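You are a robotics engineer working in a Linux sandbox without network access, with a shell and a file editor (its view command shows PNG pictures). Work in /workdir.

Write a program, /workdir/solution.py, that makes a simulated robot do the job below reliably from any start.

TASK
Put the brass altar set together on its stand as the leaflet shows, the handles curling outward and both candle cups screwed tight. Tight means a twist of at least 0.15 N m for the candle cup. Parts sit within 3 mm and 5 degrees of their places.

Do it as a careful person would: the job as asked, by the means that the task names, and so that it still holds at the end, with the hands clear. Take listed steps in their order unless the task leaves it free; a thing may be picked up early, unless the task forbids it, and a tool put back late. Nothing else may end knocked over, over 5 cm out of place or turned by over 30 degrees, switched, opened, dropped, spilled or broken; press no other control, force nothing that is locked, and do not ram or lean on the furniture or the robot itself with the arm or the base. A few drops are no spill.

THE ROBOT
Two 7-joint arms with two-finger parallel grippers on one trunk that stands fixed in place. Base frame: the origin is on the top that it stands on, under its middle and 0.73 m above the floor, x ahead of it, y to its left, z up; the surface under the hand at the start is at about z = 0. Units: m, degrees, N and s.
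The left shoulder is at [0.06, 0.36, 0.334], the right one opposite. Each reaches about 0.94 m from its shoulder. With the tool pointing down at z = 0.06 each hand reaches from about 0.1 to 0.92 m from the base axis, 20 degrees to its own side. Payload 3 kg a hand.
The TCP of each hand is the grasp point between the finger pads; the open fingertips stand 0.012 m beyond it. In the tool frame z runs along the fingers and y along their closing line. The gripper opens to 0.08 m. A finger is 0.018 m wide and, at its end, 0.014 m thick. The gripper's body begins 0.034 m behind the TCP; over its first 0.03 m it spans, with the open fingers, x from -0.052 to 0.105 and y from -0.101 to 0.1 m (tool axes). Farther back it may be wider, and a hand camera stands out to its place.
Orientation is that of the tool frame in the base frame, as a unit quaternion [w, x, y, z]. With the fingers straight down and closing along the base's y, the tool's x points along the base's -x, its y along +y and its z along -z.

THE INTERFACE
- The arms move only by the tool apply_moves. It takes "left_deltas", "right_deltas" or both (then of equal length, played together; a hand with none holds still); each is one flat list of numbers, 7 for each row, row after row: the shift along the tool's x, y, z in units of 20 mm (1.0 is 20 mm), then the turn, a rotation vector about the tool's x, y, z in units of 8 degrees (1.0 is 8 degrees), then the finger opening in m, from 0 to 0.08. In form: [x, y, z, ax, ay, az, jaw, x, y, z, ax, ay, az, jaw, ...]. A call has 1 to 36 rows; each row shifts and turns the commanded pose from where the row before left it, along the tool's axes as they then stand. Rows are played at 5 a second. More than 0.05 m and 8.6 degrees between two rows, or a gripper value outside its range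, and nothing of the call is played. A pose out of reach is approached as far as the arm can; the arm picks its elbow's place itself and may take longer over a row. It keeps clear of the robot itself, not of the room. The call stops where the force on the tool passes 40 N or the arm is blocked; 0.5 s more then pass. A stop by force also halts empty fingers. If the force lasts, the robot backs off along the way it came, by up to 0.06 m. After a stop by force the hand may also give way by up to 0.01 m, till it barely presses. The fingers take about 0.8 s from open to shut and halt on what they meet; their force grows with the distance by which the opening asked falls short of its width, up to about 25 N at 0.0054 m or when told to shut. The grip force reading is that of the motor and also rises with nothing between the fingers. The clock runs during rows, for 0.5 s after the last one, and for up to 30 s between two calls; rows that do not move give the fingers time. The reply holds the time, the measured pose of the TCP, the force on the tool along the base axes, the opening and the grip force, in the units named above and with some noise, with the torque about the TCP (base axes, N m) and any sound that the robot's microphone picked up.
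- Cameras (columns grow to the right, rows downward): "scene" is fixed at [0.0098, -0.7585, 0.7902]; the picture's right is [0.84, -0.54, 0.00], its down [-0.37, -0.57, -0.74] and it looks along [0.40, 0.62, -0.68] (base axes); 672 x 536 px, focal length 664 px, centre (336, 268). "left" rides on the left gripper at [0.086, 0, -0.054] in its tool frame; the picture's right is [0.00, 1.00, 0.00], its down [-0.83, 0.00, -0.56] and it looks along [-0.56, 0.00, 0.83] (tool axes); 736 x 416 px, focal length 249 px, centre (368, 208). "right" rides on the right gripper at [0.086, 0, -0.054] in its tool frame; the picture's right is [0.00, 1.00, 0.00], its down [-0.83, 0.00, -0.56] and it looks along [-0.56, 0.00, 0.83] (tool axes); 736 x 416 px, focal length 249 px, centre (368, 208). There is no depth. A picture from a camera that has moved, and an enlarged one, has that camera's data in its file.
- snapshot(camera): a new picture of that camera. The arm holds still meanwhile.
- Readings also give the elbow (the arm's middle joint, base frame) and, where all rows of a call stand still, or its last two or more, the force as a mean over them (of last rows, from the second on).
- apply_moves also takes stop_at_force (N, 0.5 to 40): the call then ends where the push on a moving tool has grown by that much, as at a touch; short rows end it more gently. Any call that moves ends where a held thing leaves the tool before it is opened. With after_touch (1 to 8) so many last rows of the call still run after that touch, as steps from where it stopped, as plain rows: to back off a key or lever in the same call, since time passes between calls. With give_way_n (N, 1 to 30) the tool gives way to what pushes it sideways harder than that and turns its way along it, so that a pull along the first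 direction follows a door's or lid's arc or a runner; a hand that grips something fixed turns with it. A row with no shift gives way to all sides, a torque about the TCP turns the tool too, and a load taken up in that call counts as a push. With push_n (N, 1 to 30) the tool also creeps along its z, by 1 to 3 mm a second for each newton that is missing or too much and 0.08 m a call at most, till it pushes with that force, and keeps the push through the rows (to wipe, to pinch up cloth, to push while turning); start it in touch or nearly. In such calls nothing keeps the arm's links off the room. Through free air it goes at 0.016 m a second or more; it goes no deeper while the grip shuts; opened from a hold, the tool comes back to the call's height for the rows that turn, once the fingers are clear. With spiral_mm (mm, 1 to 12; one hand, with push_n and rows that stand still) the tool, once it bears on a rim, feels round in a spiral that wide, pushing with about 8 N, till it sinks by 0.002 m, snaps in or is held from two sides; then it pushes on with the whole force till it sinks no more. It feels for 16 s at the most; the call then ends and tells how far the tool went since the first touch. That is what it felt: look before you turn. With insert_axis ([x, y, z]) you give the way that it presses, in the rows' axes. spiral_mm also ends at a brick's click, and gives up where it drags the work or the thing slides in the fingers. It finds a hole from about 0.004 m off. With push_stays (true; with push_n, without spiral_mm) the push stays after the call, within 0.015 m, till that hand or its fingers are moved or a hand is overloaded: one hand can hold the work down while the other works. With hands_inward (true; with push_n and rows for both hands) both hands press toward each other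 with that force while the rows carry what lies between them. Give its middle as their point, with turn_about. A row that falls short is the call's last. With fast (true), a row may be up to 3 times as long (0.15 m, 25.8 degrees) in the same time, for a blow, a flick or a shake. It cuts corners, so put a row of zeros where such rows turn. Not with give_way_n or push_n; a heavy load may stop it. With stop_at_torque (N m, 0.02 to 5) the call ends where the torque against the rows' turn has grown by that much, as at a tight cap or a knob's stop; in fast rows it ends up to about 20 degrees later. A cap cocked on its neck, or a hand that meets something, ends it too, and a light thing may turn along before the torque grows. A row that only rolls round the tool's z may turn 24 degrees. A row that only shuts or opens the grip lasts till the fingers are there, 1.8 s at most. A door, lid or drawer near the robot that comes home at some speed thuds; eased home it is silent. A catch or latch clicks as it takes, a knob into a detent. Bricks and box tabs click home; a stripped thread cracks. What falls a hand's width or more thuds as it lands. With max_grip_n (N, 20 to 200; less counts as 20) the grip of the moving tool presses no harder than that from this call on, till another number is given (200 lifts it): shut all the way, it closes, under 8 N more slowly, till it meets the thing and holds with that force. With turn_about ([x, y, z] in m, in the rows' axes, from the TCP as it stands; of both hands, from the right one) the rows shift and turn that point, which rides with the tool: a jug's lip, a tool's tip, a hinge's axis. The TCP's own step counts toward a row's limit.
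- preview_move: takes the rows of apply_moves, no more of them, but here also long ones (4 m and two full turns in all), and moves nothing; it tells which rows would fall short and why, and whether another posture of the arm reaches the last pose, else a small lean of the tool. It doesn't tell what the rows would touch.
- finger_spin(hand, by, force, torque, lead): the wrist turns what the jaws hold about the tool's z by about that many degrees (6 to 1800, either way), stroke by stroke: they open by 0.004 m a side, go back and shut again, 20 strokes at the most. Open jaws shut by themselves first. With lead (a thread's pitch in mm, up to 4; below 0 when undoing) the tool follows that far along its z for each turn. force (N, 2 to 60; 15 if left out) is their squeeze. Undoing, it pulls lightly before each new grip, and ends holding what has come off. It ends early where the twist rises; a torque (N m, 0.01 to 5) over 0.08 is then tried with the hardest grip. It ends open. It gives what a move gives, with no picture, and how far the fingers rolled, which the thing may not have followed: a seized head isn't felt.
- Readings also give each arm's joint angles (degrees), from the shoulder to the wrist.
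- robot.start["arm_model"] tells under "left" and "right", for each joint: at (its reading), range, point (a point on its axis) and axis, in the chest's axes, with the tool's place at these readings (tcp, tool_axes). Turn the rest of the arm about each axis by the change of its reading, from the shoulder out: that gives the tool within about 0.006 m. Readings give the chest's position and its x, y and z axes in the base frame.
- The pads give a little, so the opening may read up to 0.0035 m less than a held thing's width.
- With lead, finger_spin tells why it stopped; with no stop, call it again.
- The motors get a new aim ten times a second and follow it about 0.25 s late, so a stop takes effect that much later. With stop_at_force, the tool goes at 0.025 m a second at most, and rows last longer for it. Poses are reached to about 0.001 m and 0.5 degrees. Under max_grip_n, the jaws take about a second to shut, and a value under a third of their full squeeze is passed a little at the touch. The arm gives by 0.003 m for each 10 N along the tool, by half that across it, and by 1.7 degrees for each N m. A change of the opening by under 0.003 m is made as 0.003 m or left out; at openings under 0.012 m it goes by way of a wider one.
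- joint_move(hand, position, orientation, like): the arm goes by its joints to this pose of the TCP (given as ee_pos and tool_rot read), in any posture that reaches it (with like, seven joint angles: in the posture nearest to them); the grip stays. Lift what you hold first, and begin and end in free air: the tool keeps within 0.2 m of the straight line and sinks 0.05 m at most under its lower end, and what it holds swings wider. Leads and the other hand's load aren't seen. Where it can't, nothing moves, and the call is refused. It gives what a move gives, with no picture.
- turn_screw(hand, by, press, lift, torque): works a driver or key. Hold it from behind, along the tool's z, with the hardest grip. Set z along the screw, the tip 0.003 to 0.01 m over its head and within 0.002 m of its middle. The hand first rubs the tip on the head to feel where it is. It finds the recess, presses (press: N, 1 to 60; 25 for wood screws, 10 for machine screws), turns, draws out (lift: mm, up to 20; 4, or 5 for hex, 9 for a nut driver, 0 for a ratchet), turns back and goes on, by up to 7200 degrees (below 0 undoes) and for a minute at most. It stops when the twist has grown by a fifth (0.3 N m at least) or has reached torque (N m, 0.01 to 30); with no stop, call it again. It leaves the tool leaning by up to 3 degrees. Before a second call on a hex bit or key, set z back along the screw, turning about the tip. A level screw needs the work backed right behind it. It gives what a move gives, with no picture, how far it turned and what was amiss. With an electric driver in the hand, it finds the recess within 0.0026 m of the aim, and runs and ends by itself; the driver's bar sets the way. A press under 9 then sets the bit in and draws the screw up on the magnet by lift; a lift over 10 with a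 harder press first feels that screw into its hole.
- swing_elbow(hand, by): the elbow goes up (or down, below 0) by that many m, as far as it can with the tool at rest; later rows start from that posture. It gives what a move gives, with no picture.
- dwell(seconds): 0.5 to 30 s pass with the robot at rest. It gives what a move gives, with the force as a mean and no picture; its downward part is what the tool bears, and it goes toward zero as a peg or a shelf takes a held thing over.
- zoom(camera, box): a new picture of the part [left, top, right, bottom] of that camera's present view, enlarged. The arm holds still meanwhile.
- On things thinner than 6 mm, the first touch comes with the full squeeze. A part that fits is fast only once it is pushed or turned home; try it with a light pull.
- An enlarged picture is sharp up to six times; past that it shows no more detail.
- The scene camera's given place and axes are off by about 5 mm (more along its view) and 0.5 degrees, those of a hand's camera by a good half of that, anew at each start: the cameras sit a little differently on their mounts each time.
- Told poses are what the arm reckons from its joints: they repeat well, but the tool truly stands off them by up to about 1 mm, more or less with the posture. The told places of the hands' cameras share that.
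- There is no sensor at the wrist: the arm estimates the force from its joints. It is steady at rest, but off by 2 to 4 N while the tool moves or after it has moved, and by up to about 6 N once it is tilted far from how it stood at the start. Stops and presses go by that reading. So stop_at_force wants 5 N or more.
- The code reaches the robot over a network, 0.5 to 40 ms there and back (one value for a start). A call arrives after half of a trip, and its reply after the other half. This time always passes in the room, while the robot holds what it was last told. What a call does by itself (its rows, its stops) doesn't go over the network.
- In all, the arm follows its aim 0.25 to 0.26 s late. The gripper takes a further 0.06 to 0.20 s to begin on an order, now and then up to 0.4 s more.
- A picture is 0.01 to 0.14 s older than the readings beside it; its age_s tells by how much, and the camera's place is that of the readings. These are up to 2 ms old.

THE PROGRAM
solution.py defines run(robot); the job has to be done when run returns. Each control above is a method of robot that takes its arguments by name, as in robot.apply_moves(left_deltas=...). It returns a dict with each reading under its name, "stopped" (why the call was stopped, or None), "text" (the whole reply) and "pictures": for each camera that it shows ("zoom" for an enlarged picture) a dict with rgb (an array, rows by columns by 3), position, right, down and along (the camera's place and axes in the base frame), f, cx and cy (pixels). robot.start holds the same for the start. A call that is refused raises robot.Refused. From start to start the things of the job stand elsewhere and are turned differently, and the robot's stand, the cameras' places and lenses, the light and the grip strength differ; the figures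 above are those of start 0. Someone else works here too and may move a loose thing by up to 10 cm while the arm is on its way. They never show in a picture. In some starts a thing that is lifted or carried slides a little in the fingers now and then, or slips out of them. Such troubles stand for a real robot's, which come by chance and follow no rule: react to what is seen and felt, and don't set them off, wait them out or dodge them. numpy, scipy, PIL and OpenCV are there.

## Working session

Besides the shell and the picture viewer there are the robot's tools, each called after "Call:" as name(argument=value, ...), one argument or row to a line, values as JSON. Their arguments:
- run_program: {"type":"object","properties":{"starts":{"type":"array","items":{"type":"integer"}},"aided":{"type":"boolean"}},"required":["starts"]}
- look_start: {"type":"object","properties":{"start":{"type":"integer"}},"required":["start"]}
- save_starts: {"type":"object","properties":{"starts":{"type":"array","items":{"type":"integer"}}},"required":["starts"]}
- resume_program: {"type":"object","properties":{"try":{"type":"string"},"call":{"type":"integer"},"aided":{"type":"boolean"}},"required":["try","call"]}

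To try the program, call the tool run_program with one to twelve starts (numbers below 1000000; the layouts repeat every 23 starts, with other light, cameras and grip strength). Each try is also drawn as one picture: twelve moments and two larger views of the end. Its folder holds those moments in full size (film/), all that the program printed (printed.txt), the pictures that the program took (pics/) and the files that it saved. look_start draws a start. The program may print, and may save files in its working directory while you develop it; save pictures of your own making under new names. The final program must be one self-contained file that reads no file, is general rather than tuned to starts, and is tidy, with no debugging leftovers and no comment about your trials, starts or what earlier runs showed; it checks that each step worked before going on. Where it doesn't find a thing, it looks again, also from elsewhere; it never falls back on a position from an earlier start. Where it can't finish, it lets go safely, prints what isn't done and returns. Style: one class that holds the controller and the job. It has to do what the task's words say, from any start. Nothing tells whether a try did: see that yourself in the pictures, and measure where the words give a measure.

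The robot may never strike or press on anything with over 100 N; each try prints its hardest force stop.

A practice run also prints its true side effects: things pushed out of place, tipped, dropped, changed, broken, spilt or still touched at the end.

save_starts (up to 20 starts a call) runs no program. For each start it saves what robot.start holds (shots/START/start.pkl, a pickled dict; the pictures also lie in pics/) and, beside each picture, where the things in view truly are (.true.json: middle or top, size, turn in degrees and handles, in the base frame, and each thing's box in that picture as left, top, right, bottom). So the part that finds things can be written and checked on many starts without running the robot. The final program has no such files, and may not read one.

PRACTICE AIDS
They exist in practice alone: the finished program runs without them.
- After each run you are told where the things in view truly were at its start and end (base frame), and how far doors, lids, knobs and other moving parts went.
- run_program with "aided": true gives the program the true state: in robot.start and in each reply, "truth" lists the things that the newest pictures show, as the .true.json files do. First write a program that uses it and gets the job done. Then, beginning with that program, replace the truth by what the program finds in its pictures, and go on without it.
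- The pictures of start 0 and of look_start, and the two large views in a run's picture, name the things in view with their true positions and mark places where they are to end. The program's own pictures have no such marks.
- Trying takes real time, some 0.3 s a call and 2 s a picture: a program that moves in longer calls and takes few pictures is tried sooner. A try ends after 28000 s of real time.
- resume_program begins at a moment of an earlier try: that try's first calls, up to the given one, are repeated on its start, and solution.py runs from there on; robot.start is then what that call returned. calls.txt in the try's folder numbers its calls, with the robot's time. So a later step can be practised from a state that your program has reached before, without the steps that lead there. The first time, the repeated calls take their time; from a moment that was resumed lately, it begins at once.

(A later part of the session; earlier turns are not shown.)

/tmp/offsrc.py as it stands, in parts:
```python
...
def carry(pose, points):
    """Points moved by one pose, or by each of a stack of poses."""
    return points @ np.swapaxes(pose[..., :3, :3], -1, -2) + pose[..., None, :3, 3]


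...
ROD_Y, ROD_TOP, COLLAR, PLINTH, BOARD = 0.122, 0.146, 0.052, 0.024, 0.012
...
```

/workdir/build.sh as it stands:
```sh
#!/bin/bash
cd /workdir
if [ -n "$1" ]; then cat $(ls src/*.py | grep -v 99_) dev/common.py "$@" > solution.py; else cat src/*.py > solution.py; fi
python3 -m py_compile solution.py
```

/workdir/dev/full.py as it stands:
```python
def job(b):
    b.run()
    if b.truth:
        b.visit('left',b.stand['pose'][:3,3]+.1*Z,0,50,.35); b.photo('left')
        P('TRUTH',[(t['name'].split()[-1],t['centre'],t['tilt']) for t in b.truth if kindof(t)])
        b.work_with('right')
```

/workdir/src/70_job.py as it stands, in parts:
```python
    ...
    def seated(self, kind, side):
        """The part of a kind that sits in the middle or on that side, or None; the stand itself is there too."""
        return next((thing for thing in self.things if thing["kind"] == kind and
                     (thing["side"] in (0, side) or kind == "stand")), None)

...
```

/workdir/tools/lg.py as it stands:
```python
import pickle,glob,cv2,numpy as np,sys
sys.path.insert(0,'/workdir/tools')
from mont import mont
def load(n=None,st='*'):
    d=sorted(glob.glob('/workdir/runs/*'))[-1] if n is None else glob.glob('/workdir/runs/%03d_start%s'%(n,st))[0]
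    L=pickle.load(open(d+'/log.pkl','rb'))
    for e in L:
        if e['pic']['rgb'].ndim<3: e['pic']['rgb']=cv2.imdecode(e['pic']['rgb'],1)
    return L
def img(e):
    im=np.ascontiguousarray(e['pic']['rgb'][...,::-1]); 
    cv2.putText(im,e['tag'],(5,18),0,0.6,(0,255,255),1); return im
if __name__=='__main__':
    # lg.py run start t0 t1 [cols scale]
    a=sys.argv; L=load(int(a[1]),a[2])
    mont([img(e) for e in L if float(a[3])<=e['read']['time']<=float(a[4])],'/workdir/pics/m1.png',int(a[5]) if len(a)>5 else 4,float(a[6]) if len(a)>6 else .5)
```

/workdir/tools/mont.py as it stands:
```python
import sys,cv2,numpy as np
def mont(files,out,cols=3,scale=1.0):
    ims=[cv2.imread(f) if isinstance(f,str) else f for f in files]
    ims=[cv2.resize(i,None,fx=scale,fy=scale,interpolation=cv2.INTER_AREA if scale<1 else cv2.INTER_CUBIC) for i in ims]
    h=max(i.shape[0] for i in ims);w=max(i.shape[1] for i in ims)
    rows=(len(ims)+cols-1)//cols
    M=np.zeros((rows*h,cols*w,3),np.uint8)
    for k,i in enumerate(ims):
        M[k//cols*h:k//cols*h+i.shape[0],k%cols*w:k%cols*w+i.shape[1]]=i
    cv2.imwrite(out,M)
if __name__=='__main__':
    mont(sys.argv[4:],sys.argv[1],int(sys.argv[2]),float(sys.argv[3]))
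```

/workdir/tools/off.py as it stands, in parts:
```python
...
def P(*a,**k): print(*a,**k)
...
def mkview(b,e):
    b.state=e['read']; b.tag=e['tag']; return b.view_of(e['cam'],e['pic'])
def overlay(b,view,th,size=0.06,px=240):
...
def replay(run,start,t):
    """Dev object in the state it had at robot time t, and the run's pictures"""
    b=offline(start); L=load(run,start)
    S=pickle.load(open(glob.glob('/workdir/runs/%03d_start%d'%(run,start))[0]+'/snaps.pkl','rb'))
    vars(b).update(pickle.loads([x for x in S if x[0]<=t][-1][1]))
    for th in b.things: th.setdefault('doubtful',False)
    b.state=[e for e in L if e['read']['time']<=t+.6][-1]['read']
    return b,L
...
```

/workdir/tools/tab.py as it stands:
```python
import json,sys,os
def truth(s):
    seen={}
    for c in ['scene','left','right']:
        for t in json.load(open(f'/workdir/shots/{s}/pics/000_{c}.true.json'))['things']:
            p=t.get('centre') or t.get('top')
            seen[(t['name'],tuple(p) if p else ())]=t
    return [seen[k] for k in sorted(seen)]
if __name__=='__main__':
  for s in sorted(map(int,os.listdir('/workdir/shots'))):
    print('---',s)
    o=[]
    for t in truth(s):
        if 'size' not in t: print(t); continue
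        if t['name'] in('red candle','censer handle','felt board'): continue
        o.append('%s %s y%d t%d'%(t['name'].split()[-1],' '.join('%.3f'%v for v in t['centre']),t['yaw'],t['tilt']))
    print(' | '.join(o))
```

View /workdir/pics/m1.png

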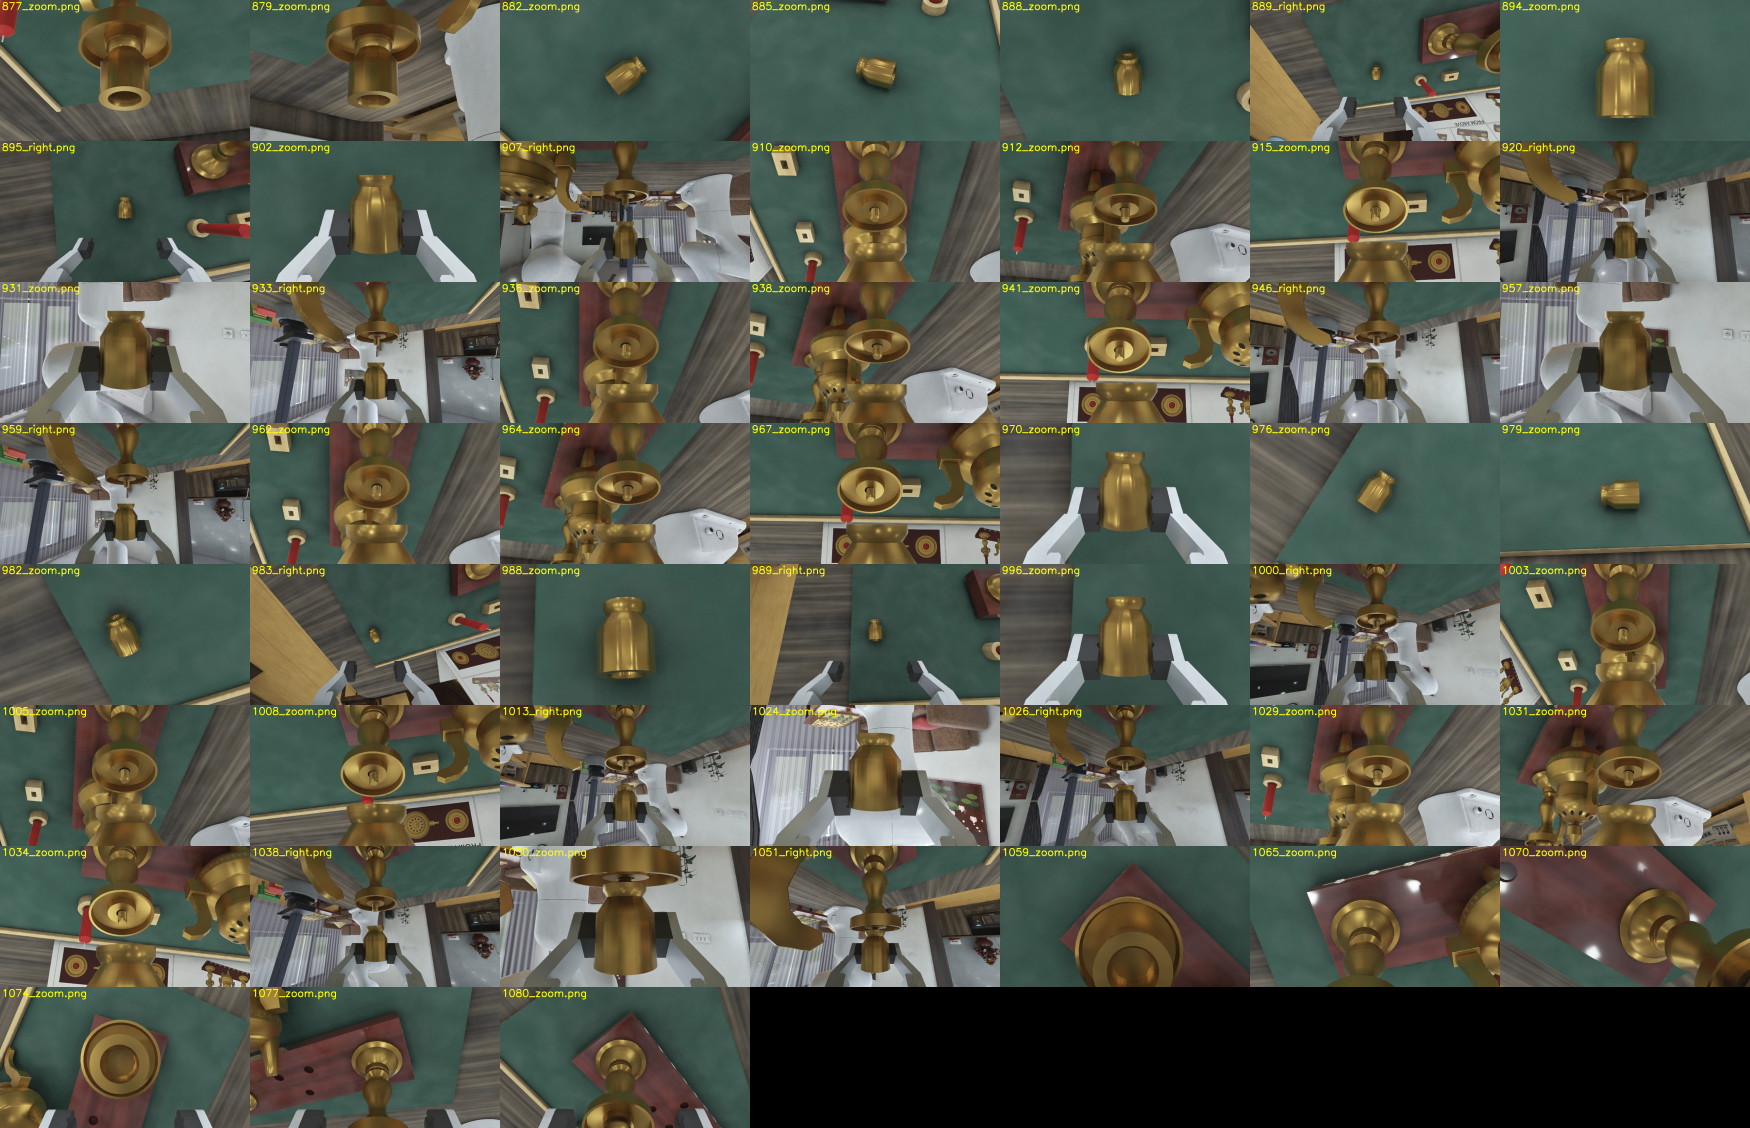

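View /workdir/pics/m2.png

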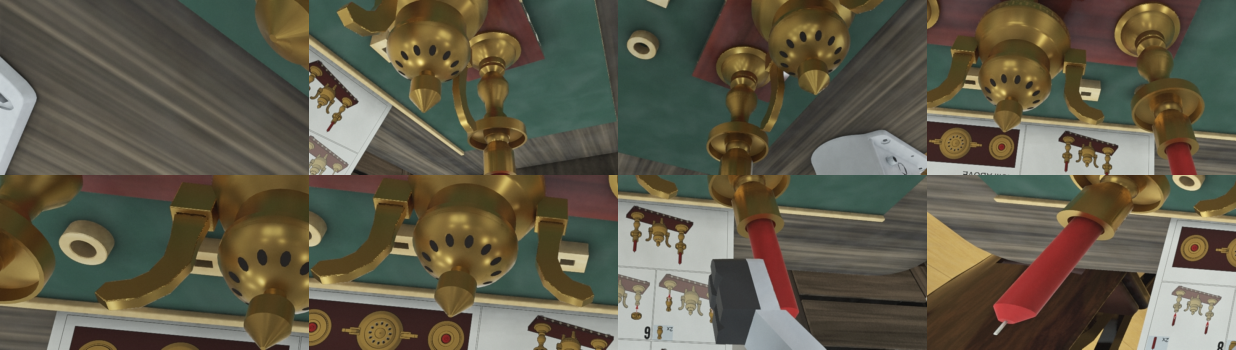

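```bash
cd /workdir; sed -n '/def call/,/def postures/p' src/30_arm.py | head -5; grep -n "    def " src/30_arm.py | tr '\n' ' '; sed -n '/def call/,/def tool/p;/def play/,$p' src/30_arm.py | grep -v "^$" | head -150; ./build.sh dev/full.py
```

```text
    def call(self, control, **arguments):
        reply = getattr(self.robot, control)(**arguments)
        if "left_ee_pos" in reply:
            self.state = reply
        return reply
6:    def __init__(self, robot): 27:    def add(self, kind, pose): 36:    def forget(self, thing): 39:    def others(self, *things): 43:    def middle(thing): 48:    def forward(self, hand, joints): 65:    def solve(self, hand, goals, joints, relax=0.0, rounds=30, swing=0.0): 91:    def strain(self, hand, joints): 99:    def postures(self, hand, goals): 124:    def arm_balls(self, hand, joints): 136:    def gaps(self, centres, radii, without=()): 153:    def link_gaps(self, hand, joints, alone=False): 178:    def free_gaps(self, hand, joints): 189:    def call(self, control, **arguments): 195:    def joints(self, hand): 198:    def width(self, hand): 201:    def tool(self, hand): 206:    def play(self, hand, rows, **options): 216:    def slide(self, hand, goal, stride=0.02, start=None, **options): 224:    def set_jaw(self, hand, opening): 230:    def route(self, hand, goal): 235:        def clear(*stations): 259:    def travel(self, hand, goal): 282:    def reach(self, hand, goals, costs=None): 296:    def work_with(self, hand):     def call(self, control, **arguments):
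        reply = getattr(self.robot, control)(**arguments)
        if "left_ee_pos" in reply:
            self.state = reply
        return reply
    def joints(self, hand):
        return np.array(self.state[hand + "_joint angles"])
    def width(self, hand):
        return self.state[hand + "_grip_width"]
    def tool(self, hand):
    def play(self, hand, rows, **options):
        """Plays rows of (shift, rotation vector in radians) in the tool's axes; tells why they stopped."""
        for first in range(0, len(rows), 36):
            flat = [float(v) for row in rows[first:first + 36]
                    for v in (*(row[:3] / 0.02), *(np.degrees(row[3:]) / 8), self.jaw[hand])]
            stopped = self.call("apply_moves", **{hand + "_deltas": flat}, **options)["stopped"]
            if stopped:
                return stopped
        return None
    def slide(self, hand, goal, stride=0.02, start=None, **options):
        """Moves the tool along a straight line; tells why it stopped."""
        move = inverse(self.tool(hand) if start is None else start) @ goal
        spin = Rotation.from_matrix(move[:3, :3]).as_rotvec()
        count = int(max(np.linalg.norm(move[:3, 3]) / stride, np.linalg.norm(spin) / 0.11)) + 1
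        rows = [np.r_[Rotation.from_rotvec(-spin * i / count).apply(move[:3, 3]), spin] / count for i in range(count)]
        return self.play(hand, rows, **options)
    def set_jaw(self, hand, opening):
        """Opens or shuts the fingers; gives the width that they come to."""
        self.jaw[hand] = float(np.clip(opening, 0, OPEN))
        self.play(hand, [np.zeros(6)])
        return self.width(hand)
    def route(self, hand, goal):
        """Postures that lead from the present one to the goal with nothing in the way, or None."""
        start = self.joints(hand)
        ends = self.free_gaps(hand, np.array([start, goal]))
        def clear(*stations):
            path = np.concatenate([np.linspace(a, b, int(np.abs(b - a).max() / 2.5) + 2)
                                   for a, b in zip(stations, stations[1:])])
            need = np.full(len(path), 0.025)
            for end, gap in zip((start, goal), ends):
                need = np.minimum(need, min(gap, 0.025) - 0.003 + 0.0012 * np.abs(path - end).max(1))
            return all((self.free_gaps(hand, path[i::4]) >= need[i::4]).all() for i in range(min(4, len(path))))
        if clear(start, goal):
            return [goal]
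        low, high = self.arms[hand]["limits"]
        pair = np.array([start, goal])
        for rise in (0.05, 0.1, 0.17, 0.25):
            above, reached = self.solve(hand, shift(0, 0, rise) @ self.forward(hand, pair)[0], pair, relax=0.2)
            for stations in ([above[0]], [above[1]], list(above)):
                if reached.all() and clear(start, *stations, goal):
                    return stations + [goal]
        for attempt in range(120):
            via = np.where(self.rng.random(7) < 0.5, pair.mean(0), pair[self.rng.integers(2)])
            via = np.clip(via + self.rng.normal(0, 10 + attempt / 4, 7) - (0, 15, 0, 15, 0, 0, 0), low + 8, high - 8)
            if self.free_gaps(hand, via)[0] > 0.03 and clear(start, via, goal):
                return [via, goal]
        return None
    def travel(self, hand, goal):
        """Takes the arm to a posture through free air; tells whether it got there."""
        stations = self.route(hand, goal)
        if stations is None:
            return False
        for station in stations:
            start = self.joints(hand)
            count = int((np.abs(station - start) / (35, 30, 35, 30, 45, 45, 90)).max()) + 1
            for joints in np.linspace(start, station, count + 1)[1:]:
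                pose = self.forward(hand, joints)[0][0]
                try:
                    reply = self.call("joint_move", hand=hand, position=pose[:3, 3].tolist(),
                                      orientation=np.roll(Rotation.from_matrix(pose[:3, :3]).as_quat(), 1).tolist(),
                                      like=joints.tolist())
                except self.robot.Refused as refusal:
                    self.note("travel refused:", refusal)
                    return False
                if reply["stopped"]:
                    self.note("travel stopped:", reply["stopped"])
                    self.bumps += "left the tool" not in reply["stopped"]
                    return False
        return True
    def reach(self, hand, goals, costs=None):
        """Goes to the easiest of some tool poses in free air; gives its number or None."""
        goals = np.array(goals)
        index, joints = self.postures(hand, goals)
        if not len(index):
            return None
        cost = self.strain(hand, joints) + np.abs(joints - self.joints(hand)).sum(1) / 300
        cost += 0 if costs is None else np.asarray(costs)[index]
        cost[self.free_gaps(hand, joints) < 0.02] = np.inf
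        for i in np.argsort(cost)[:4]:
            if np.isfinite(cost[i]) and self.travel(hand, joints[i]):
                return index[i]
        return None
    def work_with(self, hand):
        """Parks the other arm; tells whether it is out of the way."""
        other = HANDS[hand == "left"]
        side = 1 if other == "left" else -1
        rests = [shift(0.27, side * 0.62, height) @ turn(Z, side * 50) @ DOWN for height in (0.5, 0.56)]
        if min(apart(self.tool(other), rest)[0] for rest in rests) > 0.02 and self.reach(other, rests, (0, 1)) is None:
            return False
        self.working = hand
        return True
```

Call:
run_program(
  starts=[113,103,104,106,107],
  aided=true,
)

```text
start 113: the program ran to its end; ended at 1455 s after 916 calls; force stops 0; side effects: none; picture: runs/041_start113/film.png
truly, at the start (base frame, m): brass censer middle [0.628, 0.518, 0.042], turned 111.0 degrees; censer handle middle [0.45, 0.226, 0.049], turned 90.0 degrees; censer handle middle [0.45, 0.063, 0.049], turned -90.0 degrees; censer lid middle [0.326, -0.15, 0.04], turned 167.0 degrees; candlestick stem middle [0.294, 0.353, 0.045], turned -94.0 degrees; drip pan middle [0.25, 0.439, 0.021], turned -120.0 degrees; red candle middle [0.45, 0.305, 0.05], turned -90.0 degrees; candlestick stem middle [0.482, -0.215, 0.045], turned 81.0 degrees; drip pan middle [0.459, -0.293, 0.017], turned 71.0 degrees; red candle middle [0.45, -0.015, 0.05], turned -90.0 degrees; candle cup middle [0.456, 0.603, 0.018], turned 95.0 degrees; candle cup middle [0.39, -0.147, 0.026], turned 88.0 degrees; altar set leaflet middle [0.64, 0.145, 0.133], turned -90.0 degrees; felt board middle [0.375, 0.145, 0.014], turned -90.0 degrees; rosewood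 stand middle [0.335, 0.145, 0.085], turned -90.0 degrees
truly, at the end (base frame, m): brass censer middle [0.333, 0.141, 0.081], turned -91.0 degrees; censer handle middle [0.334, 0.193, 0.13], turned 89.0 degrees; censer handle middle [0.332, 0.088, 0.13], turned -91.0 degrees; censer lid middle [0.332, 0.14, 0.152], turned -178.0 degrees; candlestick stem middle [0.335, 0.263, 0.097], turned -125.0 degrees; drip pan middle [0.335, 0.263, 0.139], turned -120.0 degrees; red candle middle [0.335, 0.263, 0.201], turned -46.0 degrees; candlestick stem middle [0.331, 0.02, 0.097], turned 95.0 degrees; drip pan middle [0.332, 0.019, 0.139], turned -77.0 degrees; red candle middle [0.332, 0.019, 0.201], turned -75.0 degrees; candle cup middle [0.335, 0.263, 0.164], turned -63.0 degrees; candle cup middle [0.332, 0.019, 0.164], turned -7.0 degrees
The altar set is assembled.

start 103: the program ran to its end; ended at 1012 s after 649 calls; force stops 0; side effects: none; picture: runs/041_start103/film.png
truly, at the start (base frame, m): brass censer middle [0.393, 0.342, 0.064], turned -153.0 degrees; censer handle middle [0.45, 0.176, 0.049], turned 90.0 degrees; censer handle middle [0.45, 0.013, 0.049], turned -90.0 degrees; candlestick stem middle [0.248, 0.279, 0.045], turned 154.0 degrees; drip pan middle [0.314, 0.535, 0.017], turned 51.0 degrees; red candle middle [0.45, 0.255, 0.05], turned -90.0 degrees; candlestick stem middle [0.397, -0.156, 0.045], turned 30.0 degrees; drip pan middle [0.467, -0.228, 0.021], turned 180.0 degrees; red candle middle [0.45, -0.065, 0.05], turned -90.0 degrees; candle cup middle [0.477, 0.47, 0.026], turned 63.0 degrees; candle cup middle [0.462, -0.132, 0.026], turned -142.0 degrees; altar set leaflet middle [0.64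, 0.095, 0.133], turned -90.0 degrees; felt board middle [0.375, 0.095, 0.014], turned -90.0 degrees; rosewood stand middle [0.335, 0.095, 0.085], turned -90.0 degrees
truly, at the end (base frame, m): brass censer middle [0.335, 0.094, 0.081], turned -90.0 degrees; censer handle middle [0.335, 0.147, 0.13], turned 90.0 degrees; censer handle middle [0.335, 0.042, 0.13], turned -90.0 degrees; censer lid middle [0.334, 0.094, 0.152], turned 80.0 degrees; candlestick stem middle [0.335, 0.218, 0.097], turned 173.0 degrees; drip pan middle [0.335, 0.218, 0.139], turned 101.0 degrees; red candle middle [0.335, 0.217, 0.201], turned -75.0 degrees; candlestick stem middle [0.335, -0.027, 0.097], turned 22.0 degrees; drip pan middle [0.335, -0.028, 0.139], turned -180.0 degrees; red candle middle [0.335, -0.026, 0.201], turned -75.0 degrees; candle cup middle [0.335, 0.217, 0.164], turned 42.0 degrees; candle cup middle [0.335, -0.027, 0.164], turned -3.0 degrees
The altar set is assembled.

start 104: the program ran to its end; ended at 1231 s after 789 calls; force stops 0; side effects: none; picture: runs/041_start104/film.png
truly, at the start (base frame, m): brass censer middle [0.618, 0.387, 0.042], turned -112.0 degrees; censer handle middle [0.45, 0.227, 0.049], turned 90.0 degrees; censer handle middle [0.45, 0.063, 0.049], turned -90.0 degrees; censer lid middle [0.246, -0.125, 0.04], turned 119.0 degrees; candlestick stem middle [0.33, 0.365, 0.045], turned -90.0 degrees; drip pan middle [0.271, 0.477, 0.021], turned -40.0 degrees; red candle middle [0.45, 0.305, 0.05], turned -90.0 degrees; candlestick stem middle [0.473, -0.253, 0.045], turned 174.0 degrees; drip pan middle [0.359, -0.159, 0.021], turned -110.0 degrees; red candle middle [0.45, -0.015, 0.05],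 turned -90.0 degrees; candle cup middle [0.44, 0.537, 0.026], turned 179.0 degrees; candle cup middle [0.38, -0.282, 0.026], turned -8.0 degrees; altar set leaflet middle [0.637, 0.14, 0.133], turned -89.0 degrees; felt board middle [0.375, 0.145, 0.014], turned -90.0 degrees; rosewood stand middle [0.335, 0.145, 0.085], turned -90.0 degrees
truly, at the end (base frame, m): brass censer middle [0.333, 0.145, 0.081], turned -90.0 degrees; censer handle middle [0.333, 0.197, 0.13], turned 90.0 degrees; censer handle middle [0.334, 0.092, 0.13], turned -90.0 degrees; censer lid middle [0.333, 0.144, 0.152], turned 132.0 degrees; candlestick stem middle [0.335, 0.267, 0.097], turned -90.0 degrees; drip pan middle [0.335, 0.266, 0.139], turned -25.0 degrees; red candle middle [0.335, 0.267, 0.201], turned -68.0 degrees; candlestick stem middle [0.334, 0.023, 0.097], turned 158.0 degrees; drip pan middle [0.334, 0.023, 0.139], turned -95.0 degrees; red candle middle [0.334, 0.023, 0.201], turned -90.0 degrees; candle cup middle [0.334, 0.267, 0.164], turned -50.0 degrees; candle cup middle [0.334, 0.023, 0.164], turned -53.0 degrees
The altar set is assembled.

start 106: the program ran to its end; ended at 1199 s after 773 calls; force stops 0; side effects: none; picture: runs/041_start106/film.png
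truly, at the start (base frame, m): brass censer middle [0.441, 0.401, 0.064], turned 89.0 degrees; censer handle middle [0.45, 0.176, 0.049], turned 90.0 degrees; censer handle middle [0.45, 0.013, 0.049], turned -90.0 degrees; candlestick stem middle [0.287, 0.509, 0.045], turned -131.0 degrees; drip pan middle [0.312, 0.345, 0.021], turned 71.0 degrees; red candle middle [0.45, 0.255, 0.05], turned -90.0 degrees; candlestick stem middle [0.462, -0.14, 0.045], turned 134.0 degrees; drip pan middle [0.36, -0.135, 0.021], turned 115.0 degrees; red candle middle [0.45, -0.065, 0.05], turned -90.0 degrees; candle cup middle [0.365, 0.549, 0.014], turned 111.0 degrees; altar set leaflet middle [0.641, 0.128, 0.133], turned -90.0 degrees; felt board middle [0.375, 0.095, 0.014], turned -90.0 degrees; rosewood stand middle [0.335, 0.095, 0.085], turned -90.0 degrees
truly, at the end (base frame, m): brass censer middle [0.335, 0.095, 0.081], turned -90.0 degrees; censer handle middle [0.335, 0.147, 0.13], turned 90.0 degrees; censer handle middle [0.336, 0.043, 0.13], turned -90.0 degrees; censer lid middle [0.335, 0.095, 0.152], turned 16.0 degrees; candlestick stem middle [0.335, 0.216, 0.097], turned -150.0 degrees; drip pan middle [0.334, 0.217, 0.139], turned 86.0 degrees; red candle middle [0.335, 0.217, 0.201], turned -75.0 degrees; candlestick stem middle [0.335, -0.027, 0.097], turned 129.0 degrees; drip pan middle [0.335, -0.028, 0.139], turned 115.0 degrees; red candle middle [0.335, -0.027, 0.201], turned -75.0 degrees; candle cup middle [0.335, 0.217, 0.164], turned 95.0 degrees; candle cup middle [0.335, -0.027, 0.164], turned 8.0 degrees
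truly, parts that move: herb spinner crank turns from 0 (shut) to 360 (open) degrees: -0 at the start, -0 to -0 on the way, -0 at the end
The altar set is assembled.

start 107: the program ran to its end; ended at 1169 s after 754 calls; force stops 0; side effects: none; picture: runs/041_start107/film.png
truly, at the start (base frame, m): brass censer middle [0.485, 0.385, 0.064], turned 70.0 degrees; censer handle middle [0.45, 0.127, 0.049], turned 90.0 degrees; censer handle middle [0.45, -0.037, 0.049], turned -90.0 degrees; censer lid middle [0.31, -0.402, 0.034], turned 139.0 degrees; candlestick stem middle [0.254, 0.399, 0.045], turned 32.0 degrees; drip pan middle [0.266, 0.333, 0.021], turned -84.0 degrees; red candle middle [0.45, 0.205, 0.05], turned -90.0 degrees; candlestick stem middle [0.359, -0.226, 0.045], turned -38.0 degrees; drip pan middle [0.447, -0.349, 0.021], turned -2.0 degrees; red candle middle [0.45, -0.115, 0.05], turned -90.0 degrees; candle cup middle [0.37, 0.434, 0.026], turned 171.0 degrees; candle cup middle [0.379, -0.284, 0.026], turned -114.0 degrees; altar set leaflet middle [0.642, 0.028, 0.133], turned -90.0 degrees; felt board middle [0.375, 0.045, 0.014], turned -90.0 degrees; rosewood stand middle [0.335, 0.045, 0.085], turned -90.0 degrees
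truly, at the end (base frame, m): brass censer middle [0.334, 0.045, 0.081], turned -90.0 degrees; censer handle middle [0.334, 0.098, 0.13], turned 90.0 degrees; censer handle middle [0.335, -0.007, 0.13], turned -90.0 degrees; censer lid middle [0.334, 0.045, 0.152], turned -136.0 degrees; candlestick stem middle [0.334, 0.167, 0.097], turned -7.0 degrees; drip pan middle [0.334, 0.168, 0.139], turned -39.0 degrees; red candle middle [0.335, 0.168, 0.201], turned -105.0 degrees; candlestick stem middle [0.334, -0.077, 0.097], turned -38.0 degrees; drip pan middle [0.334, -0.076, 0.139], turned 43.0 degrees; red candle middle [0.334, -0.076, 0.201], turned -90.0 degrees; candle cup middle [0.335, 0.167, 0.164], turned -27.0 degrees; candle cup middle [0.334, -0.077, 0.164], turned -23.0 degrees
truly, parts that move: herb spinner crank turns from 0 (shut) to 360 (open) degrees: -0 at the start, -0 to -0 on the way, -0 at the end
The altar set is assembled.
```

```bash
cd /workdir; cp final_v2.py solution.py; awk '/======= cup -1/{f=1} /======= candle 1/{f=0} f' runs/041_start113/out.txt | cut -c1-165; for s in 113 103 104 106 107; do echo $s; grep -h "spiral\|LOST\|travel\|wrong\|not there\|looked" runs/041_start$s/out.txt | cut -c1-90; done; grep -l "40 N\|passed 40\|too great" runs/03[2-6]*/out.txt | head; grep -ho "stopped[^;]*" runs/03[2-6]*/out.txt | sed 's/row [0-9]*//; s/(.* hand)//' | cut -c1-60 | sort | uniq -c | sort -rn | head
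```

```text
[1053 1410] ======= cup -1
[1063 1418] inspect cup [ 0.391 -0.146  0.026] 3 cup 0.65 0.91 [ 0.374 -0.14   0.025] lean 88.8 cup89 1147/0.65/1.00 cup89 1147/0.64/1.00 cup89 1147/0.64/1.00
[1063 1421] plan cup 2 1 1.5 1.5
[1069 1424] approach cup right -40 open 0.0465 cost 0.9
[1070 1425] measure cup 0.87 167 [ 2.403 -0.032 -0.483] 0.4
[1076 1429] at grip None [ 0.434  0.607 -0.6  ]
[1079 1433] lifted right [ 0.405 -0.145  0.088] F [-0.8, 0.2, -3.2] w 0.0267 q [ 18  26   4 125  23  74  17] 
[1079 1434] in hand cup 0.93 111 foot [-1.506  0.13  -1.594] [-0.014  0.016  0.011] w 0.0267
[1079 1434] carry 0.4
[1085 1443] in hand cup 0.80 85 foot [-0.173  0.11   0.068] [-0.005 -0.003  0.003] w 0.0267
[1085 1443] measure stand 0.81 43 [-0.744  0.138  0.216] 0.1
[1089 1450] pressed [-0.  -0.6  3.8] miss [ 0.7 -0.5  0. ] right [0.338 0.024 0.182] F [-0.7, 0.6, 0.2] w 0.0265 q [  40   18    6  118   22   78 -153] stopped in ro
[1090 1453] pressed [-0.  -0.6  3.8] miss [ 0.7 -0.5  0. ] right [0.338 0.024 0.182] F [-0.7, 0.3, 0.0] w 0.0265 q [  40   18    6  118   22   78 -153] stopped in ro
[1095 1463] spiral [ 0.093 -0.555  3.745]  stopped in row 3 (right hand): it sank and bears again, or is held from two sides; the commanded pose is now the measured 
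[1096 1466] pressed [ 0.1 -0.6  3.7] miss [ 0.7 -0.5  0. ] right [0.338 0.024 0.182] F [-0.3, -0.4, 0.2] w 0.0265 q [  39   18    6  118   22   78 -153] stopped in r
[1099 1474] in hand cup 1.00 110 foot [-0.424  0.105  0.475] [-0.012 -0.017  0.01 ] w 0.0265
[1099 1474] carry 0.1
[1102 1478] in hand cup 0.95 82 foot [-0.152 -0.06   0.165] [-0.003 -0.007  0.004] w 0.0265
[1102 1478] measure stand 0.48 42 [-0.337 -0.279  0.077] 0.0
[1102 1478] measure pan 0.10 115 [ 0.025 -0.031  0.021] 0.0
[1102 1478] measure stem 0.30 57 [ 0.069 -0.266  0.039] 0.0
[1116 1498] measure stand 0.41 200 [-1.165 -1.724 -1.022] 0.1
[1116 1498] measure pan 0.71 452 [-1.461 -1.204  0.47 ] 0.0
[1116 1498] looked True 3
[1116 1498] carry 0.7
[1125 1509] in hand cup 0.93 82 foot [-0.131 -0.013  0.112] [ 0.002 -0.003 -0.001] w 0.0265
[1125 1509] measure stand 0.80 44 [-0.176 -0.651  0.164] 0.0
[1129 1517] pressed [-0.6 -1.2  3.1] miss [ 0.1 -0.1  0.2] right [0.336 0.023 0.182] F [-1.5, -3.6, 1.0] w 0.0265 q [  45   22    4  112   11   86 -165] stopped in r
[1130 1520] pressed [-0.6 -1.2  3.1] miss [ 0.1 -0.1  0.2] right [0.336 0.023 0.182] F [-1.5, -3.5, 0.8] w 0.0265 q [  45   22    4  112   11   86 -165] stopped in r
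[1135 1534] spiral [-0.606 -1.185  3.09 ]  stopped in row 3 (right hand): it sank and bears again, or is held from two sides; the commanded pose is now the measured 
[1136 1537] pressed [-0.6 -1.2  3.1] miss [ 0.1 -0.1  0.2] right [0.336 0.023 0.182] F [0.9, -1.0, -0.6] w 0.0265 q [  44   21    5  112   11   85 -165] stopped in r
[1139 1544] in hand cup 0.95 110 foot [-0.174  0.139  0.283] [-0.02  -0.005  0.016] w 0.0265
[1139 1544] carry 0.1
[1142 1548] in hand cup 0.93 80 foot [-0.138  0.007  0.115] [-0.005 -0.005  0.004] w 0.0265
[1142 1548] measure stand 0.24 33 [-0.324 -0.034  0.051] 0.0
[1142 1548] measure pan 0.04 114 [ 0.249 -0.155 -0.022] 0.0
[1142 1548] measure stem 0.32 53 [-0.122 -0.102  0.023] 0.0
[1154 1565] measure stand 0.43 177 [-2.71  -2.065 -0.698] 0.3
[1154 1565] measure pan 0.75 354 [-1.631 -1.551 -0.249] 0.0
[1154 1565] looked True 3
[1154 1565] carry 0.6
[1162 1576] in hand cup 0.96 80 foot [-0.036  0.016  0.082] [-0.011 -0.003  0.009] w 0.0265
[1162 1577] measure stand 0.50 44 [ 0.442 -0.329 -0.05 ] 0.1
[1162 1577] measure pan 0.60 108 [-1.263 -2.001  1.262] 0.0
[1166 1584] pressed [ 0.  -0.4  1.9] miss [0.1 0.4 0.1] right [0.334 0.021 0.182] F [-1.7, -1.1, -0.2] w 0.0265 q [  45   21    4  113   12   85 -165] stopped in row
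[1169 1587] measure cup 0.60 110 [ 0.299 -0.083 -0.297] 0.0
[1182 1597] measure cup 0.82 171 [ 1.795  0.861 -0.635] 0.3
[1182 1598] askew? 0.83 169 [ 2.206  0.822 -1.048] lean 0.8 fill 0.80
[1182 1598] seat cup -1 [ 1.866  0.908 -0.635] lean 0.3
[1186 1601] approach cup right 0 open 0.0465 cost 0.0
[1187 1602] measure cup 0.91 34 [1.427 2.146 0.487] 0.1
[1193 1606] at grip None [-0.179  0.339 -0.243]
[1257 1734] spun 1010.0  fingers rolled: 1010.0 strokes: 7 right [0.331 0.02  0.178] F [-0.2, -0.3, 0.9] w 0.0416 q [ 34   1  21 143  -1  36  91] 
[1287 1797] spun 64.0  fingers rolled: 64.0 strokes: 4 stopped: the twist at the wrist rose to the torque asked for right [0.332 0.019 0.178] F [1.0, -0.4, 0.0] w 0.
[1295 1805] measure cup 0.93 146 [ 2.935  0.502 -3.781] 0.2
113
[378 536] spiral [ 0.266  2.518 15.896]  right [0.335 0.107 0.159] F [-2.5, 0.3, 7.7] w 0.
[406 613] spiral [-0.767  3.737 15.294]  right [0.334 0.108 0.158] F [-1.3, -2.9, 9.3] w 0
[435 687] spiral [ 2.882  0.976 15.466]  right [0.338 0.105 0.158] F [-1.4, 0.8, 5.9] w 0.
[846 1118] not there cup
[1095 1463] spiral [ 0.093 -0.555  3.745]  stopped in row 3 (right hand): it sank and bear
[1116 1498] looked True 3
[1135 1534] spiral [-0.606 -1.185  3.09 ]  stopped in row 3 (right hand): it sank and bear
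[1154 1565] looked True 3
[1347 1871] spiral [0.52  1.922 3.172]  stopped in row 3 (right hand): it sank and bears a
[1372 1920] spiral [-0.806 -2.949  2.567]  stopped in row 3 (right hand): it sank and bear
[1415 1983] spiral [ 3.537  3.343 -0.957]  stopped in row 3 (right hand): it sank and bear
103
[391 545] spiral [-4.494 -1.162 -1.586]  stopped in row 3 (right hand): it sank and bears 
104
[347 446] LOST handle
[360 461] not there handle
106
[334 448] LOST lid
[348 461] not there lid
[419 528] LOST lid
[432 540] not there lid
[536 686] spiral [ 0.346 -2.2    2.121]  left [0.336 0.092 0.17 ] F [1.2, 1.7, 5.8] w 0.01
107
[185 285] travel stopped: stopped (left hand): the held thing left the tool; the commanded
[185 285] LOST censer
[194 294] not there censer
runs/032_start38/out.txt
runs/032_start44/out.txt
runs/034_start58/out.txt
    472 stopped in  : the force on the tool changed by as much as wa
     62 stopped: the twist at the wrist rose to the torque asked for
     40 stopped in  : it sank and bears again, or is held from two s
      4 stopped: stopped : the held thing left the tool
      3 stopped in  : the held thing left the tool
```

```bash
cd /workdir; cat > tools/track.py <<'E'
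# RUN START T0 T1 : model vs truth of the two rods over time
exec(open('/workdir/tools/off.py').read())
run,st,t0,t1=map(int,sys.argv[1:5])
L=load(run,st); S=pickle.load(open(glob.glob('/workdir/runs/%03d_start%d'%(run,st))[0]+'/snaps.pkl','rb'))
last=None
for e in L:
    t=e['read']['time']
    if not t0<=t<=t1 or not e['truth']: continue
    d=pickle.loads([x for x in S if x[0]<=t+.01][-1][1])
    if d['stand'] is None: continue
    T=d['stand']['pose']; m=carry(T,np.array([[0,ROD_Y,0],[0,-ROD_Y,0]]))*1000
    tr=[np.array(x['centre'])*1000 for x in e['truth'] if x['name'].split()[-1] in('stem','censer','stand') and 'centre' in x and x['centre'][2]>.075]
    row='L %.1f %.1f R %.1f %.1f z %.1f'%(*m[0,:2],*m[1,:2],m[0,2]); 
    tt=sorted(tuple(int(v) for v in x[:2]) for x in tr)
    new=[x for x in tt if last is None or x not in last[1]]
    if last is None or row!=last[0] or new: P(int(t),row,new)
    last=(row,(set() if last is None else {x for x in last[1] if all(abs(x[1]-y[1])>30 for y in tt)})|set(tt))
E
python3 tools/track.py 41 113 100 1500 | cut -c1-100; awk '/======= handle -1/{f=1} /======= lid/{f=0} f' runs/041_start113/out.txt | cut -c1-130 | head -42
```

```text
102 L 334.9 267.3 R 335.1 23.3 z 11.6 [(335, 145)]
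216 L 334.9 267.3 R 335.1 23.3 z 11.6 [(627, 517)]
223 L 334.9 267.3 R 335.1 23.3 z 11.6 [(490, 465)]
263 L 335.2 267.5 R 335.1 23.5 z 11.7 []
270 L 335.2 267.5 R 335.1 23.5 z 11.7 [(335, 144)]
304 L 334.5 269.8 R 334.5 25.8 z 11.8 []
315 L 334.5 269.8 R 334.5 25.8 z 11.8 [(335, 146)]
357 L 335.3 271.9 R 335.3 27.9 z 12.2 []
384 L 335.1 272.0 R 335.1 28.0 z 12.3 []
413 L 335.3 272.1 R 335.3 28.1 z 12.3 []
441 L 335.7 271.8 R 335.7 27.8 z 12.2 []
451 L 335.7 271.8 R 335.7 27.8 z 12.2 [(335, 146)]
494 L 335.9 270.7 R 335.9 26.7 z 12.0 []
551 L 335.9 270.7 R 335.9 26.7 z 12.0 [(293, 353)]
556 L 334.4 267.3 R 335.1 23.3 z 12.0 [(336, 270)]
568 L 334.4 267.3 R 335.1 23.3 z 12.0 [(335, 267)]
626 L 334.4 267.3 R 335.1 23.3 z 12.0 [(482, -215)]
630 L 334.6 268.0 R 334.7 24.0 z 12.0 [(335, 23)]
710 L 334.6 268.0 R 334.7 24.0 z 12.0 [(335, 145)]
731 L 334.8 267.8 R 335.0 23.8 z 11.8 [(335, 145)]
753 L 334.8 267.8 R 335.0 23.8 z 11.8 [(335, 145)]
794 L 334.8 267.8 R 335.0 23.8 z 11.8 [(335, 145)]
809 L 334.8 267.8 R 335.0 23.8 z 11.8 [(335, 145)]
878 L 334.8 267.8 R 335.0 23.8 z 11.8 [(335, 145)]
922 L 334.5 267.4 R 335.0 23.4 z 12.2 []
1085 L 334.0 267.6 R 334.1 23.6 z 12.5 []
1099 L 334.0 267.6 R 334.1 23.6 z 12.5 [(333, 22), (334, 143), (334, 144), (335, 265)]
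1116 L 333.9 266.3 R 332.6 22.4 z 12.9 []
1124 L 333.8 265.7 R 332.4 21.7 z 13.1 []
1139 L 333.8 265.7 R 332.4 21.7 z 13.1 [(331, 20), (333, 141), (333, 141), (335, 263)]
1153 L 333.8 264.1 R 330.7 20.2 z 12.8 []
1161 L 333.8 262.1 R 329.5 18.2 z 14.1 []
1334 L 331.8 262.5 R 329.5 18.5 z 14.7 []
1359 L 331.9 262.0 R 329.5 18.0 z 14.7 []
1404 L 331.9 263.4 R 330.7 19.4 z 14.9 []
[326 447] ======= handle -1
[338 460] inspect handle [0.451 0.063 0.05 ] 3 handle 0.88 0.84 [0.45  0.069 0.016] lean 1.4 handle1 481/0.88/1.00 handle1 481/0.8
[338 462] plan handle 2 1 0.1 0.1
[345 465] approach handle right 0 open 0.024 cost 0.1
[346 467] measure handle 0.75 81 [-0.232  0.986  0.161] 0.2
[352 471] at grip None [-0.069  0.182  0.163]
[355 477] lifted right [0.45  0.072 0.124] F [1.3, -1.3, -1.8] w 0.0059 q [ 45  23   3 121  -2  36 -40] 
[355 477] in hand handle 0.89 148 foot [-0.114  0.352 -0.074] [-0.006 -0.001  0.018] w 0.0059
[355 477] carry 0.1
[357 481] in hand handle 1.00 39 foot [ 0.009  0.015 -0.028] [ 0.     0.    -0.001] w 0.0059
[357 481] measure censer 0.85 183 [0.776 2.091 0.381] 0.0
[361 487] pressed [-0.8  0.7 16.4] miss [-1.2  0.4  0.3] right [0.334 0.105 0.16 ] F [-0.4, -0.5, 0.9] w 0.0059 q [ 57  13   2 129
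[378 536] spiral [ 0.266  2.518 15.896]  right [0.335 0.107 0.159] F [-2.5, 0.3, 7.7] w 0.0059 q [ 56  14   4 129  -2  37 -30] 
[379 540] pressed [ 0.4  1.3 15.9] miss [-1.2  0.4  0.3] right [0.335 0.106 0.159] F [-1.0, 0.2, 0.4] w 0.0059 q [ 55  14   4 129 
[382 550] in hand handle 0.91 170 foot [-0.26   0.049 -0.339] [-0.021  0.007 -0.009] w 0.0059
[382 550] carry 0.1
[385 554] in hand handle 1.00 46 foot [ 0.015 -0.01   0.016] [-0.002 -0.    -0.001] w 0.0059
[385 554] measure censer 0.77 180 [-0.19   0.13   0.126] 0.0
[389 563] pressed [-0.3  0.7 16.4] miss [-0.4  0.3  0.1] right [0.334 0.105 0.159] F [-0.4, -1.2, 1.2] w 0.0059 q [ 56  14   3 129
[406 613] spiral [-0.767  3.737 15.294]  right [0.334 0.108 0.158] F [-1.3, -2.9, 9.3] w 0.0059 q [ 55  14   4 129  -2  37 -28] 
[408 617] pressed [-0.9  2.7 15.6] miss [-0.4  0.3  0.1] right [0.334 0.107 0.159] F [-0.1, -0.3, 2.3] w 0.0059 q [ 55  14   5 129
[411 625] in hand handle 0.91 172 foot [-0.315 -0.011 -0.442] [ 0.014  0.009 -0.006] w 0.0059
[411 625] carry 0.1
[413 629] in hand handle 1.00 48 foot [-0.013  0.022 -0.023] [-0.003  0.001 -0.011] w 0.0059
[413 629] measure censer 0.79 178 [ 0.225  0.094 -0.007] 0.0
[418 638] pressed [ 0.3  0.6 16.3] miss [-0.   0.2  0.1] right [0.335 0.105 0.159] F [-1.1, -1.1, 0.2] w 0.0059 q [ 57  14   2 129
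[435 687] spiral [ 2.882  0.976 15.466]  right [0.338 0.105 0.158] F [-1.4, 0.8, 5.9] w 0.0059 q [ 55  14   4 129  -1  37 -31] 
[436 690] pressed [ 3.1  0.7 15.6] miss [-0.   0.2  0.1] right [0.338 0.105 0.158] F [-0.5, -0.7, 1.6] w 0.0059 q [ 55  14   4 129
[440 699] in hand handle 0.91 174 foot [-0.349 -0.085 -0.513] [ 0.05   0.011 -0.001] w 0.0059
[440 699] carry 0.1
[442 704] in hand handle 1.00 55 foot [-0.031  0.011 -0.046] [ 0.     0.001 -0.001] w 0.0059
[442 704] measure censer 0.80 179 [ 0.377 -0.322 -0.117] 0.0
[446 712] pressed [-0.2 -0.8  6. ] miss [-0.2 -0.   0. ] right [0.335 0.103 0.148] F [0.0, -1.8, 1.2] w 0.0059 q [ 57  15   2 130 
[447 717] pressed [-0.4 -0.9  2.5] miss [-0.2 -0.   0. ] right [0.335 0.103 0.144] F [0.6, -1.8, 0.8] w 0.0059 q [ 57  15   2 130 
[448 721] pressed [-0.3 -0.9  2.4] miss [-0.2 -0.   0. ] right [0.335 0.103 0.144] F [0.4, -1.6, 1.0] w 0.0059 q [ 57  15   2 130 
[451 724] measure handle 0.00 0 [0. 0. 0.] 0.0
[461 732] measure handle 0.73 157 [ 0.625 -2.274  0.555] 0.4
[461 732] askew? 0.86 160 [-1.069 -2.266  1.95 ] lean 0.8 fill 0.81
[461 732] seat handle -1 [ 0.777 -2.335  0.542] lean 0.3
```

```bash
cd /workdir; cat > /tmp/t6.py <<'E'
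exec(open('/workdir/tools/off.py').read())
ims=[]
for t,kind,side,size in ((304,'censer',0,.075),(357,'censer',0,.075),(1162,'pan',-1,.045)):
    b,L=replay(41,113,t-.8); b.note=lambda *a:0
    e=min(L,key=lambda e:abs(e['read']['time']-t)); v=mkview(b,e)
    th=b.seated(kind,side); P(th['pose'][:3,3]*1000)
    if kind=='censer': th['pose'][:3,3]=(.335,.1445 if t<310 else .1458,th['pose'][2,3])
    ims.append(overlay(b,v,th,size,560))
mont(ims,'/workdir/pics/m1.png',3,1)
E
python3 /tmp/t6.py; cat tools/aimstat.py | head -30; sed -n '/^SEATS/,/^}/p' src/20_shapes.py
```

```text
[334.571 144.804  28.847]
[333.924 147.123  28.987]
[331.352  20.658 130.771]
import glob,sys,re,collections
R=collections.defaultdict(list)
for n in sys.argv[1:]:
  for d in sorted(glob.glob('runs/%03d_start*'%int(n))):
    step='';seq=[];state=0
    for l in open(d+'/out.txt'):
        w=l.split()
        if '=======' in l: step=w[3]; seq=[]; state=0
        elif 'lifted' in l: state=1; seq=[]
        elif state and w[2:4]==['in','hand'] and seq and seq[-1]!='|': seq.append('|')
        elif state and w[2]=='measure': seq.append('%s%s/%s'%(w[3][:3],w[4][1:] if w[4][0]=='0' else '1',w[5]))
        elif state and w[2]=='pressed':
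            h=float(re.findall(r'\[([^\]]*)\]',l)[1].split()[2]); R[step].append((d.split('start')[1],' '.join(seq),h)); state=0
for k in ('pan','cup','candle'):
    print('##',k); print('; '.join('%s: %s >%.0f'%r for r in R[k] if k=='candle' or ' ' in r[1]))
for k in ('censer','handle','lid','stem'):
    print('##',k,len(R[k])); print('; '.join('%s: %s >%.0f'%r for r in R[k] if '|' in r[1]))
SEATS = {
    "censer": ("stand", 0.0172, 0.007, ("stand",)),
    "handle": ("censer", 0.066, 0.0133, ("censer",)),
    "lid": ("censer", 0.0947, 0.0085, ("censer",)),
    "stem": ("stand", COLLAR, 0.094, ("stand",)),
    "pan": ("stand", 0.118, 0.028, ("stand", "stem")),
    "cup": ("stand", 0.1385, 0.0075, ("stand", "pan", "stem")),
    "candle": ("stand", 0.151, 0.019, ("cup", "pan")),
}
```

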